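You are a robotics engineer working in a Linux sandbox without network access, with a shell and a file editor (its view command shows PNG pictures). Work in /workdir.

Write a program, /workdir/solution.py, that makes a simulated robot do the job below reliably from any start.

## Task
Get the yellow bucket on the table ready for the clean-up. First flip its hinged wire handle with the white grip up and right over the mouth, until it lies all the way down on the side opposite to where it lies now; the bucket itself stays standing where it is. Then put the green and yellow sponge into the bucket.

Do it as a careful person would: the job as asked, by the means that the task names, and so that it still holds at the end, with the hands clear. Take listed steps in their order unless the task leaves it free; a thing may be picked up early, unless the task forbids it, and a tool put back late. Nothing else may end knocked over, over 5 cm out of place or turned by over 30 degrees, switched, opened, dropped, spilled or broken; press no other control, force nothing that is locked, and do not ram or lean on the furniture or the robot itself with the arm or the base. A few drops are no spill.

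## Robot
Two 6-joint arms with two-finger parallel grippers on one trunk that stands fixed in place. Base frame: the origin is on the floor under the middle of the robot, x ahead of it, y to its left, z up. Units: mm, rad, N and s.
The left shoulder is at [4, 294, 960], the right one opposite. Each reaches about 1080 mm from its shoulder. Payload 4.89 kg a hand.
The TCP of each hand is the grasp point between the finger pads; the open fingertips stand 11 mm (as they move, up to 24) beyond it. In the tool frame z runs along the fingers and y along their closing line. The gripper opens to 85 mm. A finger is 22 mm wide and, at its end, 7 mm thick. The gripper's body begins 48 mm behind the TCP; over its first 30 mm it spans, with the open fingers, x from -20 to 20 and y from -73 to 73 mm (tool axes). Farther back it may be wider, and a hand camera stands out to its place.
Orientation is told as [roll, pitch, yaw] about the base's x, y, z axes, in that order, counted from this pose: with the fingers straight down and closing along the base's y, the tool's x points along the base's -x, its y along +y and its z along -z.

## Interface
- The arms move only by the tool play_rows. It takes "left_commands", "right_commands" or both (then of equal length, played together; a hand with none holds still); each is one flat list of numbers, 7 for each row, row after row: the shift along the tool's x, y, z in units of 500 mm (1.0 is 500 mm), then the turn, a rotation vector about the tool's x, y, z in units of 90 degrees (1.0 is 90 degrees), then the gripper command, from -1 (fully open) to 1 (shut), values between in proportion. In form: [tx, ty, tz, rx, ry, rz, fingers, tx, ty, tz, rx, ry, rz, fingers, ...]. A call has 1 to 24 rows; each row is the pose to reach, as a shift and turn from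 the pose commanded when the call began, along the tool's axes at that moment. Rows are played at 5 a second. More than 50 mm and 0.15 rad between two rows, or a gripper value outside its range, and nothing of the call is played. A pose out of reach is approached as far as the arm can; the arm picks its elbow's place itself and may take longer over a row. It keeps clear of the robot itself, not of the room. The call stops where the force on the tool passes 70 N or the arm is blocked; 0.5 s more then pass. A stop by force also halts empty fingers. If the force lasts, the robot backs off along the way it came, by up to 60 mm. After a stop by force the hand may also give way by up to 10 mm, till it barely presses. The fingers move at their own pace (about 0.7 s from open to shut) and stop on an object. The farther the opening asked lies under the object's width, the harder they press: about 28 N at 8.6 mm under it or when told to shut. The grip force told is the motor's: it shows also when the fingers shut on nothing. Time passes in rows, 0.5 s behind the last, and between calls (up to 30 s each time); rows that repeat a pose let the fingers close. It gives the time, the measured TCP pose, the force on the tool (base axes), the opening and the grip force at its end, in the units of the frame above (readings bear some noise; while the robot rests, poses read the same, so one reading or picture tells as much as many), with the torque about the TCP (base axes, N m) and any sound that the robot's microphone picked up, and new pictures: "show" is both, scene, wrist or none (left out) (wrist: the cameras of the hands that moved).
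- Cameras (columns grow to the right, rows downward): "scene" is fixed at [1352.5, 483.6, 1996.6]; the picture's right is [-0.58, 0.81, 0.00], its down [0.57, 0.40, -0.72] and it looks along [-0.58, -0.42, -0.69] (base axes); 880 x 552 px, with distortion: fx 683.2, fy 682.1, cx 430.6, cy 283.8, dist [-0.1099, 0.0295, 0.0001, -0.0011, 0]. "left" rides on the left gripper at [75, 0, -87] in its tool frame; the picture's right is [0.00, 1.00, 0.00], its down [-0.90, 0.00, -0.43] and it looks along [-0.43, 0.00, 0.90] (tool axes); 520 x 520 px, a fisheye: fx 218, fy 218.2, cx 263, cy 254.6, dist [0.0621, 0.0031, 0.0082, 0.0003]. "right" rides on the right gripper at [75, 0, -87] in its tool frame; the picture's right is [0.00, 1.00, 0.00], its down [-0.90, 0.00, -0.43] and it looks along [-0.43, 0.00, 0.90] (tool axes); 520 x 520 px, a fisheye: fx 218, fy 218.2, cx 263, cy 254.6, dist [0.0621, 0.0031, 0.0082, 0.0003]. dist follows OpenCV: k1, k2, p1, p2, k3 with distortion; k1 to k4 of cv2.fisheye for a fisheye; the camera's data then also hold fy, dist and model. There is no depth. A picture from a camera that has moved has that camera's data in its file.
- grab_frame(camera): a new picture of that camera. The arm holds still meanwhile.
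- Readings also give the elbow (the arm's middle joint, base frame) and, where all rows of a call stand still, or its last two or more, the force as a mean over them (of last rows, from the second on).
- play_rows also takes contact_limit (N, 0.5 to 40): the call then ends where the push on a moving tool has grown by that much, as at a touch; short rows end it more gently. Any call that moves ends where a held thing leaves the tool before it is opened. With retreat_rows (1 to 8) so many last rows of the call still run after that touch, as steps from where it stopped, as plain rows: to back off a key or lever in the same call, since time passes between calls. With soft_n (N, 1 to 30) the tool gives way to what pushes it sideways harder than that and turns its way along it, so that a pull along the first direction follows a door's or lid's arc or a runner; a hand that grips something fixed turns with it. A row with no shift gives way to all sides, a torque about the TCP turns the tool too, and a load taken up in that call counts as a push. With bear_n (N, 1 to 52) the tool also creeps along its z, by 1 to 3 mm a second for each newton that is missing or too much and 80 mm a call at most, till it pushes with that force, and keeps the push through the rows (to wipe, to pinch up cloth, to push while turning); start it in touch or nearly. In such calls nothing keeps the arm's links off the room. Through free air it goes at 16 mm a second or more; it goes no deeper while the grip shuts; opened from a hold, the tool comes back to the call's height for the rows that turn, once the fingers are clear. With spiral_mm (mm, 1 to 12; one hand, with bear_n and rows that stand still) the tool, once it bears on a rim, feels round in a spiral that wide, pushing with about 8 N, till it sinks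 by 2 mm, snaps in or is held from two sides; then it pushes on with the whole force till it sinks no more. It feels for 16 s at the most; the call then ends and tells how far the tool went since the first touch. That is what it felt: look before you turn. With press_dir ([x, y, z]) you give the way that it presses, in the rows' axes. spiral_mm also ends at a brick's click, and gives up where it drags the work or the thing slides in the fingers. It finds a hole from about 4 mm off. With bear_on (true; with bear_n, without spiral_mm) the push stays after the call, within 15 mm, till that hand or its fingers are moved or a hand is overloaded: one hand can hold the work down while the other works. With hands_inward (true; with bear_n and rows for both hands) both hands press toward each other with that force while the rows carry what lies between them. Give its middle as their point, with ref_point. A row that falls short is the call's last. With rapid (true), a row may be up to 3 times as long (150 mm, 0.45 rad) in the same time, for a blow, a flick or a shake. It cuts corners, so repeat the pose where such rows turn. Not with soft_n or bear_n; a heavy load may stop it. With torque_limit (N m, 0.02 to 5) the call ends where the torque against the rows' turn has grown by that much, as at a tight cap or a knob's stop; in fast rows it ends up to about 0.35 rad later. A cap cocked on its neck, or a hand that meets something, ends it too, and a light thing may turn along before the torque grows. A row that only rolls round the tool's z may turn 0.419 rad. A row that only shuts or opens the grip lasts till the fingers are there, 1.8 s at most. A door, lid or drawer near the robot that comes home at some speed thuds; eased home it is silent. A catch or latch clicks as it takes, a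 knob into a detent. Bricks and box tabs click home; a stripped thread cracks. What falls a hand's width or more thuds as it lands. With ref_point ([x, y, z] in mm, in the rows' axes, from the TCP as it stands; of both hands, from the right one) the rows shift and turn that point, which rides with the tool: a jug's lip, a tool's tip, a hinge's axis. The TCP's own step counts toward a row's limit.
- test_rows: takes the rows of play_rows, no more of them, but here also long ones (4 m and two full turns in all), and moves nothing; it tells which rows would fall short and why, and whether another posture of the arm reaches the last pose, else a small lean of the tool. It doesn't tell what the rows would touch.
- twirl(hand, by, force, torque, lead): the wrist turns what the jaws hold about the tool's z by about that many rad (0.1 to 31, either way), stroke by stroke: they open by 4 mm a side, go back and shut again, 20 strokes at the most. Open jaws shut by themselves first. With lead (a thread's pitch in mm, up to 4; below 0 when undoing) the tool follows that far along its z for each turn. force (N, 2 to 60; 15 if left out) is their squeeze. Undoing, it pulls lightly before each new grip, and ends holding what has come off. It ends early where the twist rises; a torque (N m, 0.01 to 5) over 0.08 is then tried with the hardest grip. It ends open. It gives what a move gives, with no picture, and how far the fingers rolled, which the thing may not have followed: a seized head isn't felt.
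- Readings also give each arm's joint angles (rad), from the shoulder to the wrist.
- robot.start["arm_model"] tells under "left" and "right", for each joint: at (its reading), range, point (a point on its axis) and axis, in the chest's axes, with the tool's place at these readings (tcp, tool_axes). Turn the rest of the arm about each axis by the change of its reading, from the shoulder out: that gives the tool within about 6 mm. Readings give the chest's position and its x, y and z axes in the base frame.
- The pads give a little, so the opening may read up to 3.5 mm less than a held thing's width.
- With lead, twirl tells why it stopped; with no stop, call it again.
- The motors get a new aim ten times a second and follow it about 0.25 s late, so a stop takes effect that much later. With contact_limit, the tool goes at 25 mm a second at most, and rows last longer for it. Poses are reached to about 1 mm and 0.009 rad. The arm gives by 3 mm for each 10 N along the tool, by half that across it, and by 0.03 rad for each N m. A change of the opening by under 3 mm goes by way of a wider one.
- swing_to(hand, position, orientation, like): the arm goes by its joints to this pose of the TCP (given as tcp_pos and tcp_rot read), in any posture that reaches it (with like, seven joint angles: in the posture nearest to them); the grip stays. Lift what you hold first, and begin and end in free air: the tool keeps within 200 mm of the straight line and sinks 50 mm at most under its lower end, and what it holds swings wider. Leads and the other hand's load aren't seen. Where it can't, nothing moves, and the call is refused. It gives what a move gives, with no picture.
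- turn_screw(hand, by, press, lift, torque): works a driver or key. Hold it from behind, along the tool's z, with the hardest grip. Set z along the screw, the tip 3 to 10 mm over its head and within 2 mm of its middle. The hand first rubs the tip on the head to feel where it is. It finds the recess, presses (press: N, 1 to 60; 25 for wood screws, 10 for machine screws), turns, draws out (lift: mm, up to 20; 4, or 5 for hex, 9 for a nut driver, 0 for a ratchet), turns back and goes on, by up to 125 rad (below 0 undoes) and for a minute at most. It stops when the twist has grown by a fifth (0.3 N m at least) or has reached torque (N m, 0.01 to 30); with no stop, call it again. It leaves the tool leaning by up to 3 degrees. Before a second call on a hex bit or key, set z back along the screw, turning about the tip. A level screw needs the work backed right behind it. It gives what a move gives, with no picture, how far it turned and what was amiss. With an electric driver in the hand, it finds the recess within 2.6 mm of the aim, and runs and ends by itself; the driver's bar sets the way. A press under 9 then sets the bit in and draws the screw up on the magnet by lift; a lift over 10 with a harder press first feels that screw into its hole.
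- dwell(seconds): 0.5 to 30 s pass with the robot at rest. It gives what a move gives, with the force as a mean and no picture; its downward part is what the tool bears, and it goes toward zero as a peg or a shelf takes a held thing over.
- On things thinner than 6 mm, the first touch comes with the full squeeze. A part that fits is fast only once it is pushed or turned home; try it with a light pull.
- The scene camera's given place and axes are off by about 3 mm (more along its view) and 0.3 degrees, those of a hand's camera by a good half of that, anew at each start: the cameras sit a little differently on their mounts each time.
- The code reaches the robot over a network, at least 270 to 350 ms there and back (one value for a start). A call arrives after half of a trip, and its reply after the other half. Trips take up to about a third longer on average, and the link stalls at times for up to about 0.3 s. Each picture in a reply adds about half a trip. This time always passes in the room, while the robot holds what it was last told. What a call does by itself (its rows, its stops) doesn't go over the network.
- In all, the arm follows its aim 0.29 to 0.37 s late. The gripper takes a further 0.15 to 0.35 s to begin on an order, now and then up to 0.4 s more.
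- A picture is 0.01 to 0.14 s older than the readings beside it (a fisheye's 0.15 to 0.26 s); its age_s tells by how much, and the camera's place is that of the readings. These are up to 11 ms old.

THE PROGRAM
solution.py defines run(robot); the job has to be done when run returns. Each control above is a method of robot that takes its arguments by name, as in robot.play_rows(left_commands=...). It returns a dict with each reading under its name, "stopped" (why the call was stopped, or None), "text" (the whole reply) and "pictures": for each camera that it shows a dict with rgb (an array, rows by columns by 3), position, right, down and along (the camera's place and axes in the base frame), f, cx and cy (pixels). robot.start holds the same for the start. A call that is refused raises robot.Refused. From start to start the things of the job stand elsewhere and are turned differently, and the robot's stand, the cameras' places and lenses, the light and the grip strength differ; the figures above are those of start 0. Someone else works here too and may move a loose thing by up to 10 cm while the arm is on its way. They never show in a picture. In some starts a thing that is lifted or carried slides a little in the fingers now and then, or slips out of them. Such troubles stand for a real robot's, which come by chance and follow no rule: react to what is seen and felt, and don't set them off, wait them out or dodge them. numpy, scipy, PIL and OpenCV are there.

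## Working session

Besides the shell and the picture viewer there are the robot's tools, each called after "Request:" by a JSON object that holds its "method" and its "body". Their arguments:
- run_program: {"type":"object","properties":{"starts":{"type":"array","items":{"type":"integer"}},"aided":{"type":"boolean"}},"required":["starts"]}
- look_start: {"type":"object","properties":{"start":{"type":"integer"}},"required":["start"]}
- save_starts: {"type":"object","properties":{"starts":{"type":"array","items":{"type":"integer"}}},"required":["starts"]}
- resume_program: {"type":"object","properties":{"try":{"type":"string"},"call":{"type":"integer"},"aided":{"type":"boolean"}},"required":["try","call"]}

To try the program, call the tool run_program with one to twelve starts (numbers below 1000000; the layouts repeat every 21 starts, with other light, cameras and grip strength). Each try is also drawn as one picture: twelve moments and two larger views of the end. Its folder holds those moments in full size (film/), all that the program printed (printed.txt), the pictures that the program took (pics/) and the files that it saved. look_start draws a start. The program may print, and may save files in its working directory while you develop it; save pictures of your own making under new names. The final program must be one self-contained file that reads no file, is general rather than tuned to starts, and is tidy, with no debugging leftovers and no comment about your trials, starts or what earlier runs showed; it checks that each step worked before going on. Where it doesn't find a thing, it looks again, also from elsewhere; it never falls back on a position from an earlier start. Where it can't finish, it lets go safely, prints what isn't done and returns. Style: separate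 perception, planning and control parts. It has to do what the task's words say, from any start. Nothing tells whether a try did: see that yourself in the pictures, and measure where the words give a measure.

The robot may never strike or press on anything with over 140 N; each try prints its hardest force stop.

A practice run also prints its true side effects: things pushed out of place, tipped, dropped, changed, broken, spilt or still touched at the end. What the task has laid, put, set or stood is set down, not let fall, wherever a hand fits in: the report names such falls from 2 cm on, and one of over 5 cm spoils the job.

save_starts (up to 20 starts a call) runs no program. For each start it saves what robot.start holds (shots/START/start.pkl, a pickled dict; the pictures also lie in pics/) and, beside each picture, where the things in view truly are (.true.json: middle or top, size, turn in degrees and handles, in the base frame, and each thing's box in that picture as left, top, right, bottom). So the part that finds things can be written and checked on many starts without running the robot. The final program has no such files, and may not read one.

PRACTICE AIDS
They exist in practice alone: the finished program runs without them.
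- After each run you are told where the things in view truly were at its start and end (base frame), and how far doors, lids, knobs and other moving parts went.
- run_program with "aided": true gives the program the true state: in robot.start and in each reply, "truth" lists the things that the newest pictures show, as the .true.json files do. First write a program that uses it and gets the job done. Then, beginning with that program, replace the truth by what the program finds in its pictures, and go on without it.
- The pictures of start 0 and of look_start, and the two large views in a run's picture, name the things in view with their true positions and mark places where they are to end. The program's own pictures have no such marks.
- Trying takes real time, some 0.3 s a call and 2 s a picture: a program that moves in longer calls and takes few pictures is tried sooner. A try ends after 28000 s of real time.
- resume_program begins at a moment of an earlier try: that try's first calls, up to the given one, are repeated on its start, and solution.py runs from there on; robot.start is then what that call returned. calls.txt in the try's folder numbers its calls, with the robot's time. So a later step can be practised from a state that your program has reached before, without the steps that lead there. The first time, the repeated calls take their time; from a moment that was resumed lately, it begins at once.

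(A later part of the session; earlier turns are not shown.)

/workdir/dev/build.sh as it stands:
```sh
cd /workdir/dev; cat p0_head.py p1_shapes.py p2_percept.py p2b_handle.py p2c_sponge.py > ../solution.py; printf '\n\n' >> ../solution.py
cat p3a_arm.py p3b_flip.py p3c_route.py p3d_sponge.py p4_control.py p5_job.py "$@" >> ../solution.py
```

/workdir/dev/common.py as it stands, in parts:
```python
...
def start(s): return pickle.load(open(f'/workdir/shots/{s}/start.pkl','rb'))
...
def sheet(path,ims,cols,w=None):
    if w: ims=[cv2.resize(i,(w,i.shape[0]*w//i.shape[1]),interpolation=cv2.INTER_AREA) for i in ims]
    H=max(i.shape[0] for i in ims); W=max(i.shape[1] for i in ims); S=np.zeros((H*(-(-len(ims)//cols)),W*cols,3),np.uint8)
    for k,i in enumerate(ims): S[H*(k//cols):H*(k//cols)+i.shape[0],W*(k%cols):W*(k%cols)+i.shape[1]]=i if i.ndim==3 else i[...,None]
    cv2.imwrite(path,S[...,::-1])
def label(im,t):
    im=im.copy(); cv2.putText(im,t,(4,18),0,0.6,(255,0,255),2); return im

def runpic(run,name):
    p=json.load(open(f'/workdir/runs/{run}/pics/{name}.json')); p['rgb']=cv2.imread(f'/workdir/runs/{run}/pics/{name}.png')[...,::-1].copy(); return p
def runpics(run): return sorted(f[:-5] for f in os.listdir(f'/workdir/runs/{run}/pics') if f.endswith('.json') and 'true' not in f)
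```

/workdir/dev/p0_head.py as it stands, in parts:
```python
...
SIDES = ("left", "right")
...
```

```bash
cd /workdir; cat dev/p5_job.py; cat dev/common.py
```

```text
# ----------------------------------------------------------------------------- the job

class Job:
    """What is known of the things, and the steps that change them. One hand works while the other is parked."""

    def __init__(self, robot):
        self.robot = robot
        self.hands = {side: Hand(robot, side) for side in SIDES}
        self.arms = [hand.arm for hand in self.hands.values()]
        self.hand = self.hands["right"]
        self.bucket = None
        self.bucket_in_scene = None  # as the scene camera has it; None while the bucket is to be measured
        self.handle = self.handle_goal = None
        self.flips_tried = 0
        self.sponge = None
        self.held = None

    def persist(self, step, tries):
        """Repeats a step till it finds its aim reached; after trouble it lets go and goes on."""
        setback = None
        for _ in range(tries):
            try:
                if self.bucket_in_scene is None:
                    self.measure_bucket()
                if step():
                    return
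            except Trouble as trouble:
                print(f"Setback: {trouble}.")
                if str(trouble) == setback:
                    self.bucket_in_scene = None
                setback = str(trouble)
                self.let_go()
        raise Trouble("too many tries")

    # Getting about

    def move(self, hand, joints, gap=MAX_GAP, clutter=100.0):
        """Takes a hand to a posture. Gives False, without moving, if there is no clear way."""
        other = self.other(hand)
        angles = HANDLE_ANGLES[1::10] if self.handle is None else [self.handle]
        around = Surroundings(self.bucket, angles, body_balls(other.arm, other.joints, MAX_GAP), clutter)
        route = plan_route(hand.arm, hand.joints, joints, gap, around, self.held and self.held.load)
        if route:
            hand.go(route)
        return route is not None

    def other(self, hand):
        return self.hands[SIDES[1 - SIDES.index(hand.side)]]

    def park(self, hand):
        return norm(hand.joints - Arm.PARKED) < 0.1 or self.move(hand, Arm.PARKED)

    def travel(self, arm, position, axes, gap=MAX_GAP, clutter=100.0):
        """Makes this arm the working one and takes it to a pose. Gives False if there is no clear way."""
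        hand = self.hands[arm.side]
        if not (self.park(self.other(hand)) and self.move(hand, arm.solve(position, axes)[0], gap, clutter)):
            return False
        self.hand = hand
        return True

    def hover(self):
        self.hand.rise_to(self.bucket.table_z + HOVER_HEIGHT)

    # Looking

    def scene(self):
        return take_view(self.robot, "scene")

    def look(self, target, radius, direction=UP, rolls=(-1.5, -0.75, 0.0, 0.75, 1.5), arms=None):
        """Yields a hand camera's view of a ball, if an arm gets there."""
        for arm, joints in plan_looks(arms or self.arms, self.bucket, target, radius, direction, rolls):
            if self.travel(arm, *arm.pose(joints)):
                yield self.hand.view()
                return

    def bucket_views(self):
        yield self.scene()
        yield from (hand.view() for hand in self.hands.values())
        if self.bucket is not None:
            yield from self.look(self.bucket.top, 240)
            return
        for hand in self.hands.values():
            position, axes, gap = hand.aim
            for heading in (0.0, -0.6, 0.6):
                hand.follow([(position, frame(level(heading) - UP, -UP), gap)] * 2)
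                yield hand.view()
            hand.follow([(position, axes, gap)])

    def handle_views(self):
        yield self.hand.view()
        yield self.scene()
        near = bearing(-self.bucket.top)
        grip = self.bucket.spout + np.pi * np.array([0, 1])
        for side in sorted(grip, key=lambda side: abs(wrap(side - near))):
            aside = near + np.clip(wrap(side - near), -1.0, 1.0)
            yield from self.look(self.bucket.hinge, 170, level(aside) + 0.6 * UP)

    def sponge_views(self):
        yield self.hand.view()
        yield self.scene()
        yield from self.look(self.bucket.top, 160)
        spots = [self.sponge.middle] if self.sponge else []
        spots += [650 * level(heading) for heading in (0.0, 0.6, -0.6)]
        spots += [self.bucket.top + 280 * level(bearing(self.bucket.top) + aside) for aside in (1.3, -1.3)]
        for spot in spots:
            yield from self.look(np.r_[spot[:2], self.bucket.table_z], 200)

    def measure_bucket(self):
        """Finds the bucket, then fits it in two views from above, turned half round, whose errors cancel."""
        self.handle = None
        rough = next(filter(None, map(find_bucket, self.bucket_views())), None)
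        if rough is None:
            raise Trouble("the bucket is not to be seen")
        self.bucket, fits, arms = rough, [], self.arms
        for roll in (np.pi / 2, -np.pi / 2):
            view = next(self.look(self.bucket.top, 160, rolls=[roll], arms=arms), None)
            rough = view and find_bucket(view)
            fit = rough and find_spout(view, rough)
            if fit is None:
                raise Trouble("the bucket could not be made out from above")
            self.bucket, fits, arms = fit, fits + [fit], [self.hand.arm]
        turn = wrap(fits[1].spout - fits[0].spout)
        if norm(fits[1].top - fits[0].top) > 16 or abs(turn) > 0.15:
            raise Trouble("two views of the bucket disagree")
        self.bucket = Bucket((fits[0].top + fits[1].top) / 2, fits[0].spout + turn / 2)
        self.bucket_in_scene = fit_bucket(self.scene(), self.bucket, (12, 8, 5, 4))[0]

    def check_bucket(self):
        if not (stands_still(self.hand.view(), self.bucket) or stands_still(self.scene(), self.bucket_in_scene)):
            self.bucket_in_scene = None
            raise Trouble("the bucket is not seen where it was")

    # The handle

    def work_on_handle(self):
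        """Gives True if the handle is seen lying on its new side; else flips it."""
        self.check_bucket()
        self.handle = self.read_handle()
        if self.handle_goal is None:
            self.handle_goal = -np.copysign(HANDLE_STOP, self.handle)
        if self.handle == self.handle_goal:
            return True
        flips = plan_flips(self.arms, self.bucket, self.handle, self.handle_goal)
        untried = flips[self.flips_tried:] + flips[:self.flips_tried]
        flip = next((flip for flip in untried if self.travel(flip.arm, *flip.enter[0])), None)
        if flip is None:
            raise Trouble("no arm gets to the handle")
        self.check_bucket()
        self.lead_handle(flip)
        return False

    def read_handle(self):
        votes = 0
        for view in self.handle_views():
            votes = votes + wire_votes(view, self.bucket)
            angle = handle_angle(votes)
            if angle is not None:
                return angle
        self.bucket_in_scene = None
        raise Trouble("the handle is not to be seen")

    def lead_handle(self, flip):
        self.handle = None
        try:
            self.hand.go(flip.enter[1:], contact_limit=8)
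            self.check_bucket()
            self.flips_tried += 1
            self.hand.go(flip.arc)
        except Trouble:
            self.bucket_in_scene = None
            self.hand.back_off(Fork.STANDOFF)
            raise
        self.hand.go(flip.leave)

    # The sponge

    def work_on_sponge(self):
        """Gives True if the sponge is seen in the bucket; else stands it up, or takes it there if it stands."""
        self.check_bucket()
        for view in self.sponge_views():
            if sponge_in_bucket(view, self.bucket):
                return True
            sponge = find_sponge(view, self.bucket)
            if sponge:
                break
        else:
            raise Trouble("the sponge is not to be seen")
        self.sponge = sponge
        bare = bare_places(view, sponge, self.bucket.table_z)
        for pick, sequel in plan_sponge_moves(self.arms, sponge, self.bucket, bare):
            if self.travel(pick.arm, above(pick.position, self.bucket), pick.axes):
                break
        else:
            raise Trouble("no arm gets to the sponge")
        self.grasp(pick)
        if isinstance(sequel, Lowering):
            self.lower_into_bucket(sequel)
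        else:
            self.stand_up(*sequel)
        return False

    def grasp(self, pick):
        """From over the sponge, takes it where it is now seen."""
        hand = self.hand
        seen = find_sponge(hand.view(), self.bucket)
        if not pick.fits(seen, 25, 0.2):
            raise Trouble("the sponge is not seen where it was")
        pick = pick.adjusted(seen)
        hand.go([(above(pick.position, self.bucket), pick.axes, MAX_GAP)])
        failure = hand.follow([(pick.position, pick.axes, MAX_GAP)] * 2, contact_limit=6)
        if failure or not pick.fits(find_sponge(hand.view(), self.bucket), 8, 0.2):
            self.hover()
            raise Trouble(failure or "the sponge is not seen between the fingers")
        self.held = pick
        hand.set_gap(pick.gap)
        self.check_grip()
        self.hover()
        self.check_grip()

    def check_grip(self):
        if not self.hand.holding:
            raise Trouble("the sponge is not felt in the fingers")

    def carry_to(self, position, axes, clutter):
        if not self.travel(self.hand.arm, position, axes, self.held.gap, clutter):
            raise Trouble("there is no clear way with the sponge")
        self.check_grip()

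    def stand_up(self, position, axes):
        self.carry_to(above(position, self.bucket), axes, clutter=0.0)
        if not self.hand.set_down(position, axes):
            raise Trouble("no table is felt under the sponge")
        self.release()

    def release(self):
        self.hand.set_gap(MAX_GAP)
        self.held = None
        self.hand.back_off(45)
        self.hover()

    def lower_into_bucket(self, lowering):
        hand = self.hand
        self.carry_to(*lowering.poses[0], clutter=100.0)
        self.check_bucket()
        way = [(*pose, self.held.gap) for pose in lowering.poses]
        end, axes, gap = way[-1]
        fast = [waypoint for waypoint in way if waypoint[0][2] > end[2] + 35]
        slow = way[len(fast):] + [(end - 6 * UP, axes, gap)]
        failure = hand.follow(fast) or hand.follow(slow, contact_limit=3)
        height = hand.pose[0][2]
        if height < end[2] + 25 or not hand.holding:
            hand.set_gap(Lowering.RELEASE_GAP)
            self.held = None
        hand.go([(position, axes, hand.aim[2]) for position, axes, _ in way[::-1] if position[2] > height + 2])
        if self.held:
            self.bucket_in_scene = None
            raise Trouble(f"on the way into the bucket: {failure}")
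        hand.set_gap(MAX_GAP)

    # Letting go

    def let_go(self):
        """Puts a sponge that is still held back where it was taken, and opens the hand."""
        hand, pick = self.hand, self.held
        if pick is None:
            return
        if not hand.holding:
            self.held = None
            hand.set_gap(MAX_GAP)
            self.hover()
        elif self.travel(pick.arm, above(pick.position, self.bucket), pick.axes, pick.gap, clutter=30.0):
            hand.set_down(pick.position, pick.axes)
            self.release()

    def clear_hands(self):
        self.let_go()
        if self.bucket is not None and self.held is None:
            self.park(self.hand)


def run(robot):
    job = Job(robot)
    steps = [("flipping the handle", job.work_on_handle, 7), ("putting the sponge in", job.work_on_sponge, 14)]
    try:
        while steps:
            job.persist(*steps[0][1:])
            print(f"Done: {steps.pop(0)[0]}.")
    except Trouble as trouble:
        print(f"Not done: {' and '.join(step[0] for step in steps)} ({trouble}).")
    try:
        job.clear_hands()
    except Trouble as trouble:
        print(f"Not done: clearing the hands ({trouble}).")
import pickle,time,sys,json,glob,os
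exec(''.join(open('/workdir/dev/'+f).read() for f in('p0_head.py','p1_shapes.py','p2_percept.py','p2b_handle.py','p2c_sponge.py','p3a_arm.py','p3b_flip.py','p3c_route.py','p3d_sponge.py') if os.path.exists('/workdir/dev/'+f)))
def true_things(d):
    b=Bucket(np.array(d['bucket handle']['pivot'])+[0,0,20.],np.radians(d['bucket']['yaw']+90))
    if 'sponge' not in d: return b,None
    c=np.array(d['sponge']['corners']); e1,e2=(c[1]-c[0])*[1,1,0],(c[2]-c[1])*[1,1,0]
    return b,Sponge(np.array(d['sponge']['centre']),frame(UP,e1 if norm(e1)>norm(e2) else e2))
def layout(s):
    return true_things({x['name']:x for x in json.load(open(f'/workdir/shots/{s}/pics/000_scene.true.json'))['things']})
def start(s): return pickle.load(open(f'/workdir/shots/{s}/start.pkl','rb'))
np.set_printoptions(precision=1,suppress=True,linewidth=190)
def records(f):
    out=[]
    with open(f,'rb') as fh:
        while True:
            try: r=pickle.load(fh)
            except EOFError: return out
            r['pic']['rgb']=cv2.imdecode(r['pic']['rgb'],1); out.append(r)
def sheet(path,ims,cols,w=None):
    if w: ims=[cv2.resize(i,(w,i.shape[0]*w//i.shape[1]),interpolation=cv2.INTER_AREA) for i in ims]
    H=max(i.shape[0] for i in ims); W=max(i.shape[1] for i in ims); S=np.zeros((H*(-(-len(ims)//cols)),W*cols,3),np.uint8)
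    for k,i in enumerate(ims): S[H*(k//cols):H*(k//cols)+i.shape[0],W*(k%cols):W*(k%cols)+i.shape[1]]=i if i.ndim==3 else i[...,None]
    cv2.imwrite(path,S[...,::-1])
def label(im,t):
    im=im.copy(); cv2.putText(im,t,(4,18),0,0.6,(255,0,255),2); return im

def runpic(run,name):
    p=json.load(open(f'/workdir/runs/{run}/pics/{name}.json')); p['rgb']=cv2.imread(f'/workdir/runs/{run}/pics/{name}.png')[...,::-1].copy(); return p
def runpics(run): return sorted(f[:-5] for f in os.listdir(f'/workdir/runs/{run}/pics') if f.endswith('.json') and 'true' not in f)
```

```bash
cd /workdir; sh dev/build.sh; python -c "import solution; print('ok')"; cp solution.py dev/solution_v2.py; ls runs | tail -5
```

```text
ok
020_start113
020_start114
020_start115
020_start116
020_start117
```

Request:
{"method": "run_program", "body": {"starts": [118,119,120,137,5001,77777]}}

```text
start 118: the program ran to its end; ended at 170 s after 63 calls; force stops 0; side effects: none; picture: runs/021_start118/film.png
truly, at the start (base frame, mm): bucket handle middle [831.0, -3.0, 1018.0], turned to 93.0 degrees (shut 93.0, open -93.0); sponge middle [629.0, 213.0, 796.0]; bucket middle [845.0, -135.0, 912.0], turned -174.0 degrees
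truly, at the end (base frame, mm): bucket handle middle [858.0, -265.0, 1018.0], turned to -93.0 degrees (shut 93.0, open -93.0); sponge middle [815.0, -157.0, 831.0]; bucket middle [845.0, -133.0, 912.0], turned -174.0 degrees
truly, parts that move: bucket handle turns from 93 (shut) to -93 (open) degrees: 93 at the start, -93 to 93 on the way, -93 at the end
Done: flipping the handle.
Done: putting the sponge in.

start 119: the program ran to its end; ended at 144 s after 61 calls; force stops 0; side effects: none; picture: runs/021_start119/film.png
truly, at the start (base frame, mm): bucket handle middle [845.0, -315.0, 1018.0], turned to 93.0 degrees (shut 93.0, open -93.0); sponge middle [552.0, 173.0, 796.0]; bucket middle [938.0, -221.0, 912.0], turned -45.0 degrees
truly, at the end (base frame, mm): bucket handle middle [1033.0, -129.0, 1018.0], turned to -93.0 degrees (shut 93.0, open -93.0); sponge middle [925.0, -245.0, 831.0]; bucket middle [938.0, -222.0, 912.0], turned -45.0 degrees
truly, parts that move: bucket handle turns from 93 (shut) to -93 (open) degrees: 93 at the start, -93 to 93 on the way, -93 at the end
Done: flipping the handle.
Done: putting the sponge in.

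start 120: the program ran to its end; ended at 165 s after 66 calls; force stops 0; side effects: none; picture: runs/021_start120/film.png
truly, at the start (base frame, mm): bucket handle middle [1099.0, -349.0, 1018.0], turned to 93.0 degrees (shut 93.0, open -93.0); sponge middle [448.0, 104.0, 796.0]; bucket middle [1025.0, -240.0, 912.0], turned 34.0 degrees
truly, at the end (base frame, mm): bucket handle middle [950.0, -130.0, 1018.0], turned to -93.0 degrees (shut 93.0, open -93.0); sponge middle [1042.0, -245.0, 831.0]; bucket middle [1025.0, -239.0, 912.0], turned 35.0 degrees
truly, parts that move: bucket handle turns from 93 (shut) to -93 (open) degrees: 93 at the start, -93 to 93 on the way, -93 at the end
Done: flipping the handle.
Done: putting the sponge in.

start 137: the program ran to its end; ended at 161 s after 64 calls; force stops 0; side effects: none; picture: runs/021_start137/film.png
truly, at the start (base frame, mm): bucket handle middle [1012.0, -288.0, 1018.0], turned to 93.0 degrees (shut 93.0, open -93.0); sponge middle [653.0, 227.0, 796.0]; bucket middle [991.0, -157.0, 912.0], turned 9.0 degrees
truly, at the end (base frame, mm): bucket handle middle [970.0, -25.0, 1018.0], turned to -93.0 degrees (shut 93.0, open -93.0); sponge middle [992.0, -165.0, 831.0]; bucket middle [991.0, -156.0, 912.0], turned 9.0 degrees
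truly, parts that move: bucket handle turns from 93 (shut) to -93 (open) degrees: 93 at the start, -93 to 93 on the way, -93 at the end
Done: flipping the handle.
Done: putting the sponge in.

start 5001: the program ran to its end; ended at 157 s after 60 calls; force stops 0; side effects: none; picture: runs/021_start5001/film.png
truly, at the start (base frame, mm): bucket handle middle [947.0, 36.0, 1018.0], turned to 93.0 degrees (shut 93.0, open -93.0); sponge middle [530.0, 105.0, 796.0]; bucket middle [864.0, -68.0, 912.0], turned 141.0 degrees
truly, at the end (base frame, mm): bucket handle middle [781.0, -171.0, 1018.0], turned to -93.0 degrees (shut 93.0, open -93.0); sponge middle [855.0, -86.0, 831.0]; bucket middle [864.0, -67.0, 912.0], turned 141.0 degrees
truly, parts that move: bucket handle turns from 93 (shut) to -93 (open) degrees: 93 at the start, -93 to 93 on the way, -93 at the end
Done: flipping the handle.
Done: putting the sponge in.

start 77777: the program ran to its end; ended at 1003 s after 404 calls; force stops 0; side effects: sponge was dropped, not set down; sponge was let fall 33 cm into its place; picture: runs/021_start77777/film.png
truly, at the start (base frame, mm): bucket handle middle [845.0, -315.0, 1018.0], turned to 93.0 degrees (shut 93.0, open -93.0); sponge middle [552.0, 173.0, 796.0]; bucket middle [938.0, -221.0, 912.0], turned -45.0 degrees
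truly, at the end (base frame, mm): bucket handle middle [1032.0, -128.0, 1018.0], turned to -93.0 degrees (shut 93.0, open -93.0); sponge middle [909.0, -186.0, 800.0]; bucket middle [939.0, -222.0, 912.0], turned -45.0 degrees
truly, parts that move: bucket handle turns from 93 (shut) to -93 (open) degrees: 93 at the start, -93 to 93 on the way, -93 at the end
Done: flipping the handle.
Setback: the sponge is not to be seen.
Setback: the sponge is not to be seen.
Setback: the sponge is not to be seen.
Setback: the sponge is not to be seen.
Setback: the sponge is not to be seen.
Setback: the sponge is not to be seen.
Setback: the sponge is not to be seen.
Setback: the sponge is not to be seen.
Setback: the sponge is not to be seen.
Setback: the sponge is not to be seen.
Setback: the sponge is not to be seen.
Setback: the sponge is not to be seen.
Not done: putting the sponge in (too many tries).
```

```bash
cd /workdir; sed -n 1,75p runs/021_start77777/calls.txt | cut -c1-260; ls runs/021_start77777/pics | head -60; ls runs/021_start77777/film
```

```text
1 0.2 s grab_frame
2 4.2 s play_rows
3 8.1 s play_rows
4 8.4 s grab_frame
5 13.6 s play_rows
6 17.4 s play_rows
7 17.8 s grab_frame
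8 19.2 s grab_frame
9 19.9 s grab_frame
10 20.5 s grab_frame
11 21.2 s grab_frame
12 26.1 s play_rows
13 26.4 s grab_frame
14 33.4 s play_rows
15 37.0 s play_rows
16 37.3 s grab_frame
17 41.0 s play_rows
18 41.3 s grab_frame
19 46.8 s play_rows
20 52.2 s play_rows
21 54.4 s play_rows
22 54.7 s grab_frame
23 55.3 s grab_frame
24 56.0 s grab_frame
25 56.8 s grab_frame
26 57.4 s grab_frame
27 58.0 s grab_frame
28 66.8 s play_rows
29 67.2 s grab_frame
30 69.0 s play_rows
31 74.8 s play_rows
32 75.1 s grab_frame
33 77.7 s play_rows
34 79.9 s play_rows
35 85.8 s play_rows
36 87.5 s play_rows
37 90.1 s play_rows
38 92.3 s play_rows
39 93.9 s play_rows
40 95.5 s play_rows
41 95.8 s grab_frame
42 96.5 s grab_frame
43 105.4 s play_rows
44 105.7 s grab_frame
45 107.9 s play_rows
46 111.1 s play_rows
47 111.5 s grab_frame
48 114.3 s play_rows
49 116.2 s play_rows
50 122.5 s play_rows
51 122.8 s grab_frame
52 126.1 s play_rows
53 129.7 s play_rows
54 131.7 s play_rows
55 135.9 s play_rows
56 137.9 s play_rows
57 138.2 s grab_frame
58 138.8 s grab_frame
59 139.3 s grab_frame
60 143.7 s play_rows
61 147.3 s play_rows
62 147.6 s grab_frame
63 152.0 s play_rows
64 156.0 s play_rows
65 156.3 s grab_frame
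66 160.5 s play_rows
67 165.4 s play_rows
68 165.7 s grab_frame
69 170.8 s play_rows
70 174.2 s play_rows
71 174.5 s grab_frame
72 178.3 s play_rows
73 181.7 s play_rows
74 182.0 s grab_frame
75 185.7 s play_rows
000_left.json
000_left.png
000_right.json
000_right.png
000_scene.json
000_scene.png
001_scene.json
001_scene.png
005_right.json
005_right.png
009_right.json
009_right.png
010_scene.json
010_scene.png
011_right.json
011_right.png
012_right.json
012_right.png
013_scene.json
013_scene.png
015_right.json
015_right.png
020_right.json
020_right.png
023_right.json
023_right.png
029_right.json
029_right.png
030_right.json
030_right.png
031_scene.json
031_scene.png
032_right.json
032_right.png
033_right.json
033_right.png
034_scene.json
034_scene.png
037_right.json
037_right.png
041_right.json
041_right.png
052_right.json
052_right.png
053_right.json
053_right.png
056_right.json
056_right.png
060_right.json
060_right.png
065_right.json
065_right.png
073_right.json
073_right.png
074_right.json
074_right.png
075_scene.json
075_scene.png
079_right.json
079_right.png
00_0s.png
01_58s.png
02_156s.png
03_241s.png
04_397s.png
05_504s.png
06_608s.png
07_722s.png
08_842s.png
09_868s.png
10_940s.png
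11_1003s.png
```

View /workdir/runs/021_start77777/film.png

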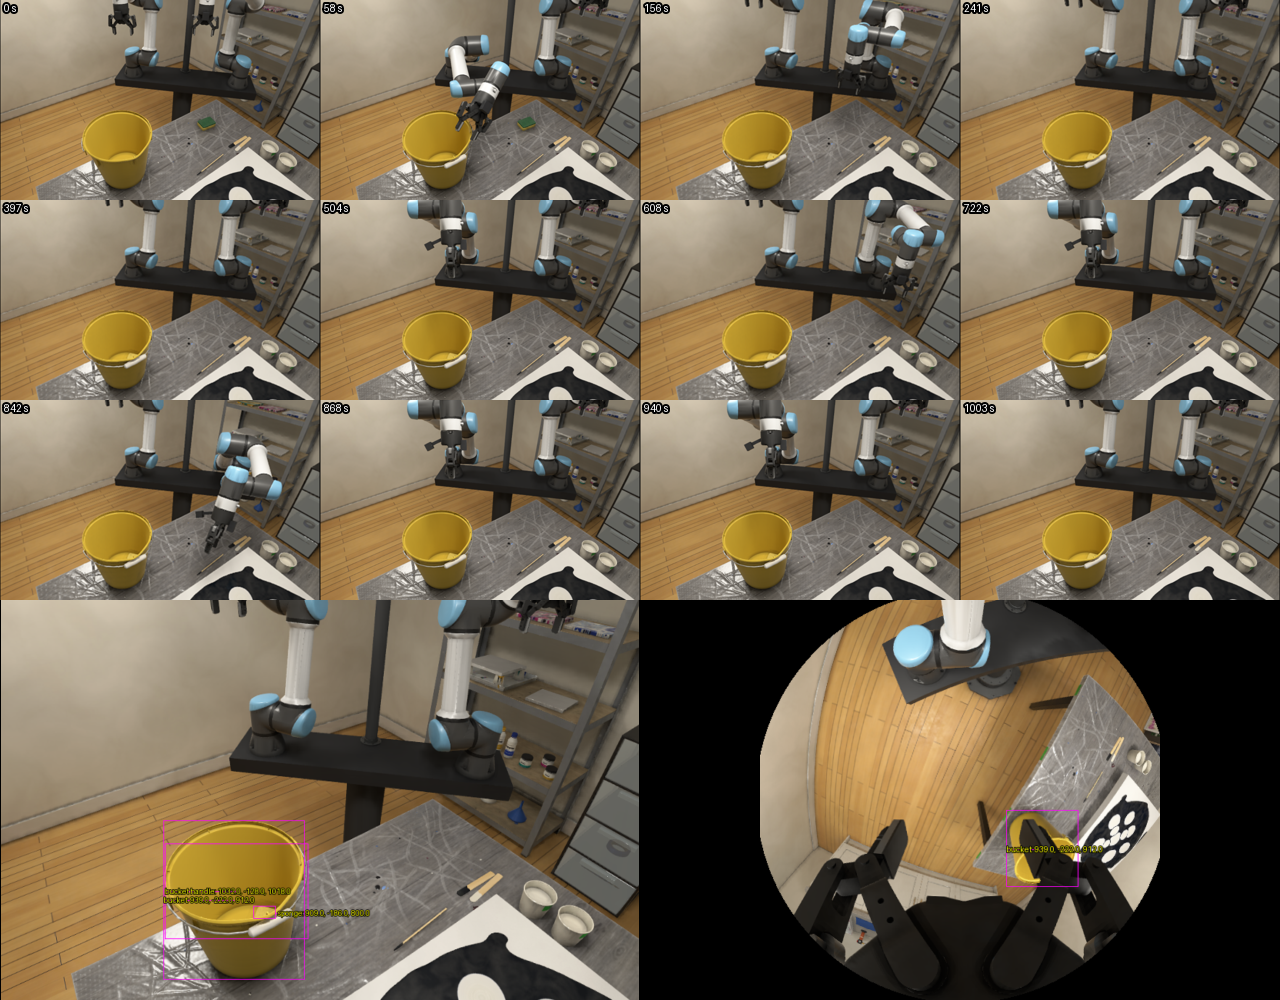

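```bash
cd /workdir/dev; cat > v1.py <<'E'
from common import *
import sys
run=sys.argv[1]; names=runpics(run); 
lo,hi=int(sys.argv[2]),int(sys.argv[3])
names=[n for n in names if lo<=int(n[:3])<=hi]
print(names)
sheet('/workdir/pics/sheet.png',[label(runpic(run,n)['rgb'],n) for n in names],int(sys.argv[4]) if len(sys.argv)>4 else 3,520)
E
python v1.py 021_start77777 56 80; cat ../runs/021_start77777/pics/065_right.json; ls ../runs/021_start77777
```

```text
['056_right', '060_right', '065_right', '073_right', '074_right', '075_scene', '079_right']
{"position": [925.3, -171.4, 1276.2], "right": [0.734, -0.4506, 0.5083], "down": [-0.5615, -0.8236, 0.0808], "along": [0.3821, -0.3446, -0.8574], "f": 218.0, "cx": 263.0, "cy": 254.6, "fy": 218.2, "dist": [0.0621, 0.0031, 0.0082, 0.0003], "model": "fisheye", "age_s": 0.232}calls.txt
film
film.png
pics
printed.txt
solution.py
```

View /workdir/pics/sheet.png

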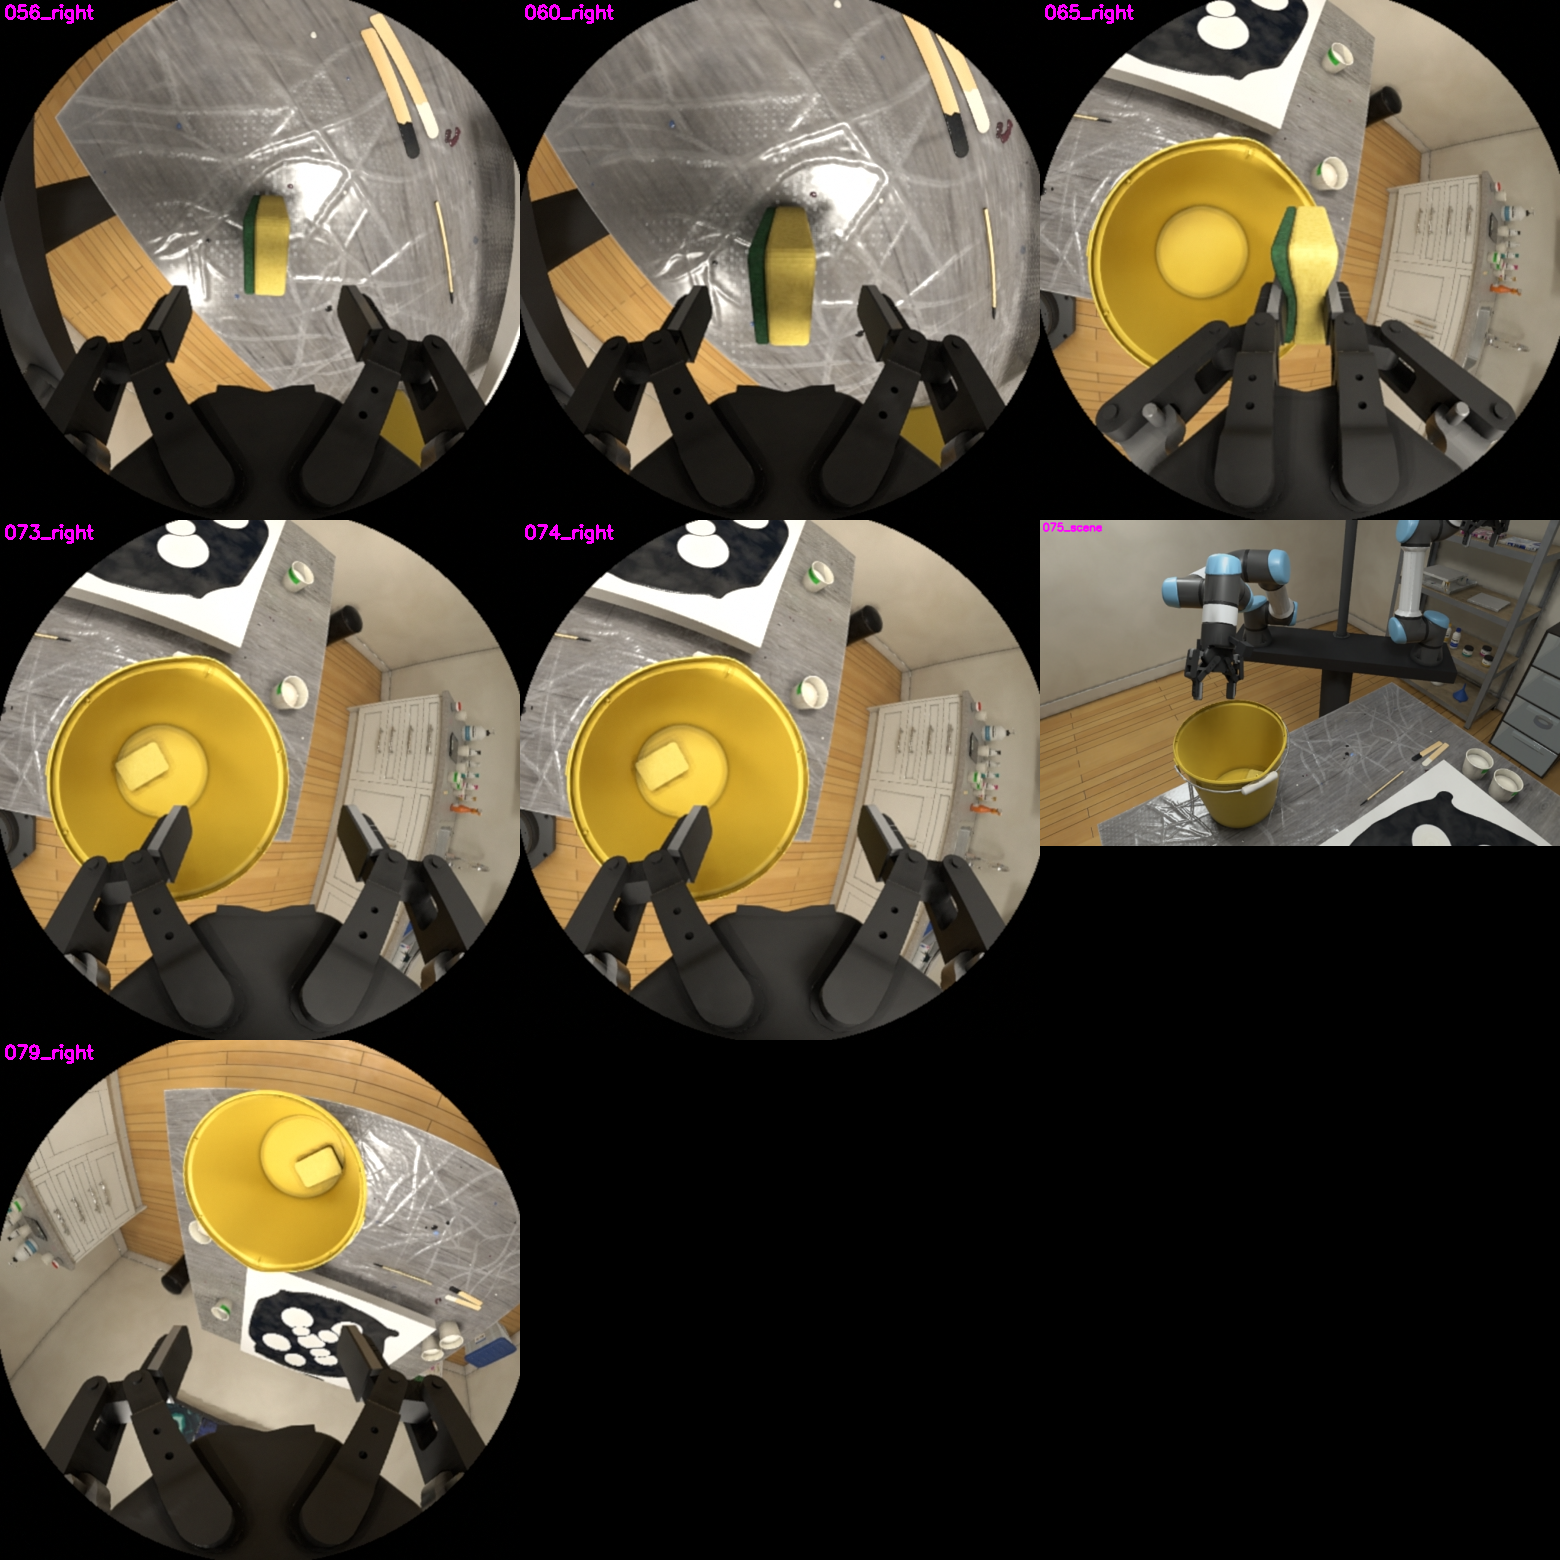

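```bash
cd /workdir; cat > solution.py <<'E'
def run(robot):
    print(robot.start["text"])
    print([(t.get("name"), t.get("centre")) for t in robot.start.get("truth", []) if isinstance(t, dict)])
E
```

```text
(no output)
```

Request:
{"method": "resume_program", "body": {"try": "021_start77777", "call": 50}}

```text
start 77777: the program ran to its end; ended at 120 s after 0 calls; force stops 0; side effects: sponge is still touched; picture: runs/022_start77777/film.png
truly, at the start (base frame, mm): bucket handle middle [845.0, -315.0, 1018.0], turned to 93.0 degrees (shut 93.0, open -93.0); sponge middle [552.0, 173.0, 796.0]; bucket middle [938.0, -221.0, 912.0], turned -45.0 degrees
truly, at the end (base frame, mm): bucket handle middle [1032.0, -128.0, 1018.0], turned to -93.0 degrees (shut 93.0, open -93.0); sponge middle [980.0, -231.0, 1143.0]; bucket middle [938.0, -221.0, 912.0], turned -45.0 degrees
truly, parts that move: bucket handle turns from 93 (shut) to -93 (open) degrees: 93 at the start, -93 to 93 on the way, -93 at the end
clock: 120.1
left_tcp_pos: [384.9, 396.7, 1408.1]
left_tcp_rot: [0.0, 0.003, 0.349]
left_force: [0.1, 0.0, 0.2]
left_torque: [-0.02, 0.0, 0.04]
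left_finger_gap: 85.5
left_finger_force: 0.0
left_joint angles: [-0.353, -0.195, 0.0, 0.995, 0.794, 1.571, -0.003]
left_elbow: [-16.8, 384.7, 1375.0]
right_tcp_pos: [950.2, -234.3, 1183.9]
right_tcp_rot: [0.56, 0.298, -1.937]
right_force: [0.2, 0.2, -0.1]
right_torque: [0.0, 0.04, 0.05]
right_finger_gap: 20.1
right_finger_force: 5.7
right_joint angles: [0.056, 0.742, 0.0, 0.709, 2.077, 1.562, 2.082]
right_elbow: [345.3, -395.2, 1275.7]
right joints allow a turn about the tool's z of: [0.873, -5.061]
chest position: [-0.1, 0.1, 959.8]
chest axes: [[1.0, -0.0001, 0.0], [0.0001, 1.0, 0.0], [0.0, 0.0, 1.0]]
[]
```

Request:
{"method": "resume_program", "body": {"try": "021_start77777", "call": 52}}

```text
start 77777: the program ran to its end; ended at 124 s after 0 calls; force stops 0; side effects: sponge is still touched; picture: runs/023_start77777/film.png
truly, at the start (base frame, mm): bucket handle middle [845.0, -315.0, 1018.0], turned to 93.0 degrees (shut 93.0, open -93.0); sponge middle [552.0, 173.0, 796.0]; bucket middle [938.0, -221.0, 912.0], turned -45.0 degrees
truly, at the end (base frame, mm): bucket handle middle [1032.0, -128.0, 1018.0], turned to -93.0 degrees (shut 93.0, open -93.0); sponge middle [947.0, -224.0, 876.0]; bucket middle [938.0, -221.0, 912.0], turned -45.0 degrees; cup of red pearl paint middle [1298.0, -219.0, 816.0], turned -165.0 degrees
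truly, parts that move: bucket handle turns from 93 (shut) to -93 (open) degrees: 93 at the start, -93 to 93 on the way, -93 at the end
clock: 123.5
left_tcp_pos: [384.9, 396.8, 1408.1]
left_tcp_rot: [0.0, 0.003, 0.349]
left_force: [0.0, 0.1, 0.2]
left_torque: [-0.03, -0.01, 0.04]
left_finger_gap: 85.5
left_finger_force: 0.0
left_joint angles: [-0.353, -0.195, 0.0, 0.995, 0.794, 1.571, -0.003]
left_elbow: [-16.8, 384.7, 1375.0]
right_tcp_pos: [936.2, -225.1, 925.5]
right_tcp_rot: [0.182, 0.099, -2.014]
right_force: [0.2, 0.3, -0.1]
right_torque: [-0.01, 0.04, 0.05]
right_finger_gap: 20.1
right_finger_force: 5.7
right_joint angles: [0.07, 0.977, 0.0, 0.738, 1.922, 1.574, 2.093]
right_elbow: [410.3, -386.2, 1199.7]
right joints allow a turn about the tool's z of: [0.873, -5.061]
chest position: [-0.1, 0.2, 959.8]
chest axes: [[1.0, 0.0, 0.0], [0.0, 1.0, -0.0001], [0.0, 0.0001, 1.0]]
[]
```

```bash
cd /workdir; cat > solution.py <<'E'
def run(robot):
    print("\n".join(l for l in robot.start["text"].splitlines() if not l.startswith(("left", "chest"))))
E
sed -n 48,62p runs/021_start119/calls.txt
```

```text
48 112.6 s play_rows
49 114.3 s play_rows
50 118.2 s play_rows
51 121.8 s play_rows
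52 122.1 s grab_frame
53 122.7 s grab_frame
54 126.1 s play_rows
55 129.9 s play_rows
56 131.9 s play_rows
57 136.0 s play_rows
58 137.9 s play_rows
59 138.3 s grab_frame
60 139.0 s grab_frame
61 143.8 s play_rows
```

Request:
{"method": "resume_program", "body": {"try": "021_start77777", "call": 53}}

```text
start 77777: the program ran to its end; ended at 127 s after 0 calls; force stops 0; side effects: sponge is still touched; picture: runs/024_start77777/film.png
truly, at the start (base frame, mm): bucket handle middle [845.0, -315.0, 1018.0], turned to 93.0 degrees (shut 93.0, open -93.0); sponge middle [552.0, 173.0, 796.0]; bucket middle [938.0, -221.0, 912.0], turned -45.0 degrees
truly, at the end (base frame, mm): bucket handle middle [1032.0, -128.0, 1018.0], turned to -93.0 degrees (shut 93.0, open -93.0); sponge middle [915.0, -238.0, 829.0]; bucket middle [938.0, -221.0, 912.0], turned -45.0 degrees; cup of red pearl paint middle [1298.0, -219.0, 816.0], turned -165.0 degrees
truly, parts that move: bucket handle turns from 93 (shut) to -93 (open) degrees: 93 at the start, -93 to 93 on the way, -93 at the end
clock: 127.1
right_tcp_pos: [913.9, -238.4, 877.6]
right_tcp_rot: [0.0, -0.002, -2.023]
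right_force: [0.2, 0.2, 2.6]
right_torque: [0.0, 0.04, 0.05]
right_finger_gap: 20.1
right_finger_force: 5.9
right_joint angles: [0.056, 1.073, 0.0, 0.609, 1.682, 1.573, 2.079]
right_elbow: [431.3, -390.2, 1164.7]
right joints allow a turn about the tool's z of: [0.873, -5.061]
```

Request:
{"method": "resume_program", "body": {"try": "021_start77777", "call": 54}}

```text
start 77777: the program ran to its end; ended at 129 s after 0 calls; force stops 0; side effects: none; picture: runs/025_start77777/film.png
truly, at the start (base frame, mm): bucket handle middle [845.0, -315.0, 1018.0], turned to 93.0 degrees (shut 93.0, open -93.0); sponge middle [552.0, 173.0, 796.0]; bucket middle [938.0, -221.0, 912.0], turned -45.0 degrees
truly, at the end (base frame, mm): bucket handle middle [1032.0, -128.0, 1018.0], turned to -93.0 degrees (shut 93.0, open -93.0); sponge middle [914.0, -237.0, 831.0]; bucket middle [938.0, -221.0, 912.0], turned -45.0 degrees; cup of red pearl paint middle [1298.0, -219.0, 816.0], turned -165.0 degrees
truly, parts that move: bucket handle turns from 93 (shut) to -93 (open) degrees: 93 at the start, -93 to 93 on the way, -93 at the end
clock: 129.0
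right_tcp_pos: [914.0, -238.4, 876.4]
right_tcp_rot: [0.0, -0.002, -2.023]
right_force: [0.1, 1.0, 1.3]
right_mean force: [-0.28, -0.19, 0.71]
right_torque: [0.02, 0.02, 0.0]
right_finger_gap: 48.4
right_finger_force: 0.0
right_joint angles: [0.056, 1.073, 0.0, 0.613, 1.684, 1.573, 2.079]
right_elbow: [432.5, -390.8, 1162.3]
right joints allow a turn about the tool's z of: [0.873, -5.061]
```

Request:
{"method": "resume_program", "body": {"try": "021_start77777", "call": 55}}

```text
start 77777: the program ran to its end; ended at 133 s after 0 calls; force stops 0; side effects: none; picture: runs/026_start77777/film.png
truly, at the start (base frame, mm): bucket handle middle [845.0, -315.0, 1018.0], turned to 93.0 degrees (shut 93.0, open -93.0); sponge middle [552.0, 173.0, 796.0]; bucket middle [938.0, -221.0, 912.0], turned -45.0 degrees
truly, at the end (base frame, mm): bucket handle middle [1032.0, -128.0, 1018.0], turned to -93.0 degrees (shut 93.0, open -93.0); sponge middle [914.0, -237.0, 831.0]; bucket middle [938.0, -221.0, 912.0], turned -45.0 degrees
truly, parts that move: bucket handle turns from 93 (shut) to -93 (open) degrees: 93 at the start, -93 to 93 on the way, -93 at the end
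clock: 133.2
right_tcp_pos: [951.2, -234.2, 1184.1]
right_tcp_rot: [0.564, 0.297, -1.937]
right_force: [0.2, 0.2, 0.0]
right_torque: [0.0, 0.04, 0.05]
right_finger_gap: 48.1
right_finger_force: 0.1
right_joint angles: [0.056, 0.745, 0.0, 0.702, 2.075, 1.566, 2.082]
right_elbow: [346.3, -395.2, 1274.7]
right joints allow a turn about the tool's z of: [0.873, -5.061]
```

```bash
cd /workdir; cat > dev/log.py <<'E'


class Logged:
    def __init__(self, robot):
        self._robot, self.start, self.Refused, self.n = robot, robot.start, robot.Refused, 0

    def __getattr__(self, name):
        def call(**kw):
            self.n += 1
            r = getattr(self._robot, name)(**kw)
            sides = [s for s in SIDES if f"{s}_commands" in kw] or [s for s in SIDES if r.get(f"{s}_finger_force", 0) > 1]
            odd = [l for l in r["text"].splitlines() if not l.startswith(("left", "right", "chest", "clock"))]
            held = [s for s in sides if r.get(f"{s}_finger_gap", 99) < 55]
            if held or r["stopped"] or (odd and name != "grab_frame"):
                print(" ", self.n, name[:4], r.get("clock"), [(s[0], r[f"{s}_finger_gap"], r[f"{s}_finger_force"], round(r[f"{s}_tcp_pos"][2])) for s in sides], r["stopped"], [l[:110] for l in odd if name != "grab_frame"])
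            return r
        return call


plain_run = run


def run(robot):
    plain_run(Logged(robot))
E
sed 's/work_on_sponge, 14/work_on_sponge, 4/' -i dev/p5_job.py; sh dev/build.sh log.py; sed 's/work_on_sponge, 4/work_on_sponge, 14/' -i dev/p5_job.py; tail -5 solution.py
```

```text
plain_run = run


def run(robot):
    plain_run(Logged(robot))
```

Request:
{"method": "run_program", "body": {"starts": [77777], "aided": true}}

```text
start 77777: the program ran to its end; ended at 138 s after 59 calls; force stops 0; side effects: none; picture: runs/027_start77777/film.png
truly, at the start (base frame, mm): bucket handle middle [845.0, -315.0, 1018.0], turned to 93.0 degrees (shut 93.0, open -93.0); sponge middle [552.0, 173.0, 796.0]; bucket middle [938.0, -221.0, 912.0], turned -45.0 degrees
truly, at the end (base frame, mm): bucket handle middle [1032.0, -128.0, 1018.0], turned to -93.0 degrees (shut 93.0, open -93.0); sponge middle [916.0, -235.0, 831.0]; bucket middle [938.0, -222.0, 912.0], turned -45.0 degrees
truly, parts that move: bucket handle turns from 93 (shut) to -93 (open) degrees: 93 at the start, -93 to 93 on the way, -93 at the end
Done: flipping the handle.
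  33 play 74.0 [('r', 38.1, 7.0, 814)] None []
  34 play 76.2 [('r', 37.8, 5.1, 926)] None []
  35 play 82.0 [('r', 37.8, 5.4, 926)] None []
  36 play 83.7 [('r', 37.8, 5.2, 891)] None []
  37 play 86.3 [('r', 37.8, 5.6, 859)] stopped in row 1 (right hand): the force on the tool changed by as much as was asked; the commanded pose now lies on the row's line, as far along as the tool got ['stopped in row 1 (right hand): the force on the tool changed by as much as was asked; the commanded pose now l']
  48 play 108.5 [('r', 20.5, 6.7, 876)] None []
  49 play 110.3 [('r', 20.5, 6.2, 927)] None []
  50 play 116.4 [('r', 20.5, 6.6, 1181)] None []
  52 play 119.9 [('r', 20.5, 6.5, 922)] None []
  53 play 123.8 [('r', 20.5, 6.4, 877)] stopped in row 6 (right hand): the force on the tool changed by as much as was asked; the commanded pose now lies on the row's line, as far along as the tool got ['stopped in row 6 (right hand): the force on the tool changed by as much as was asked; the commanded pose now l']
  54 play 125.8 [('r', 48.5, 0.1, 876)] None []
  55 play 130.0 [('r', 48.5, 0.1, 1182)] None []
Done: putting the sponge in.
```

```bash
cd /workdir; cat > dev/log.py <<'E'


class Logged:
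    def __init__(self, robot):
        self._robot, self.start, self.Refused, self.n = robot, robot.start, robot.Refused, 0
        self.file = open("log.txt", "w")

    def __getattr__(self, name):
        def call(**kw):
            self.n += 1
            r = getattr(self._robot, name)(**kw)
            sides = [s for s in SIDES if f"{s}_commands" in kw] or SIDES
            odd = [l for l in r["text"].splitlines() if not l.startswith(("left", "right", "chest", "clock"))]
            line = " ".join(map(str, (self.n, name[:4], r.get("clock"), [(s[0], r.get(f"{s}_finger_gap"), r.get(f"{s}_finger_force"), r.get(f"{s}_tcp_pos"), r.get(f"{s}_force")) for s in sides], [l[:200] for l in odd])))
            print(line, file=self.file, flush=True)
            if name != "grab_frame" and any("by as much as was asked" not in l for l in odd):
                print("  ", line)
            return r
        return call


plain_run = run


def run(robot):
    plain_run(Logged(robot))
E
sed 's/work_on_sponge, 14/work_on_sponge, 5/' -i dev/p5_job.py; sh dev/build.sh log.py; sed 's/work_on_sponge, 5/work_on_sponge, 14/' -i dev/p5_job.py
```

```text
(no output)
```

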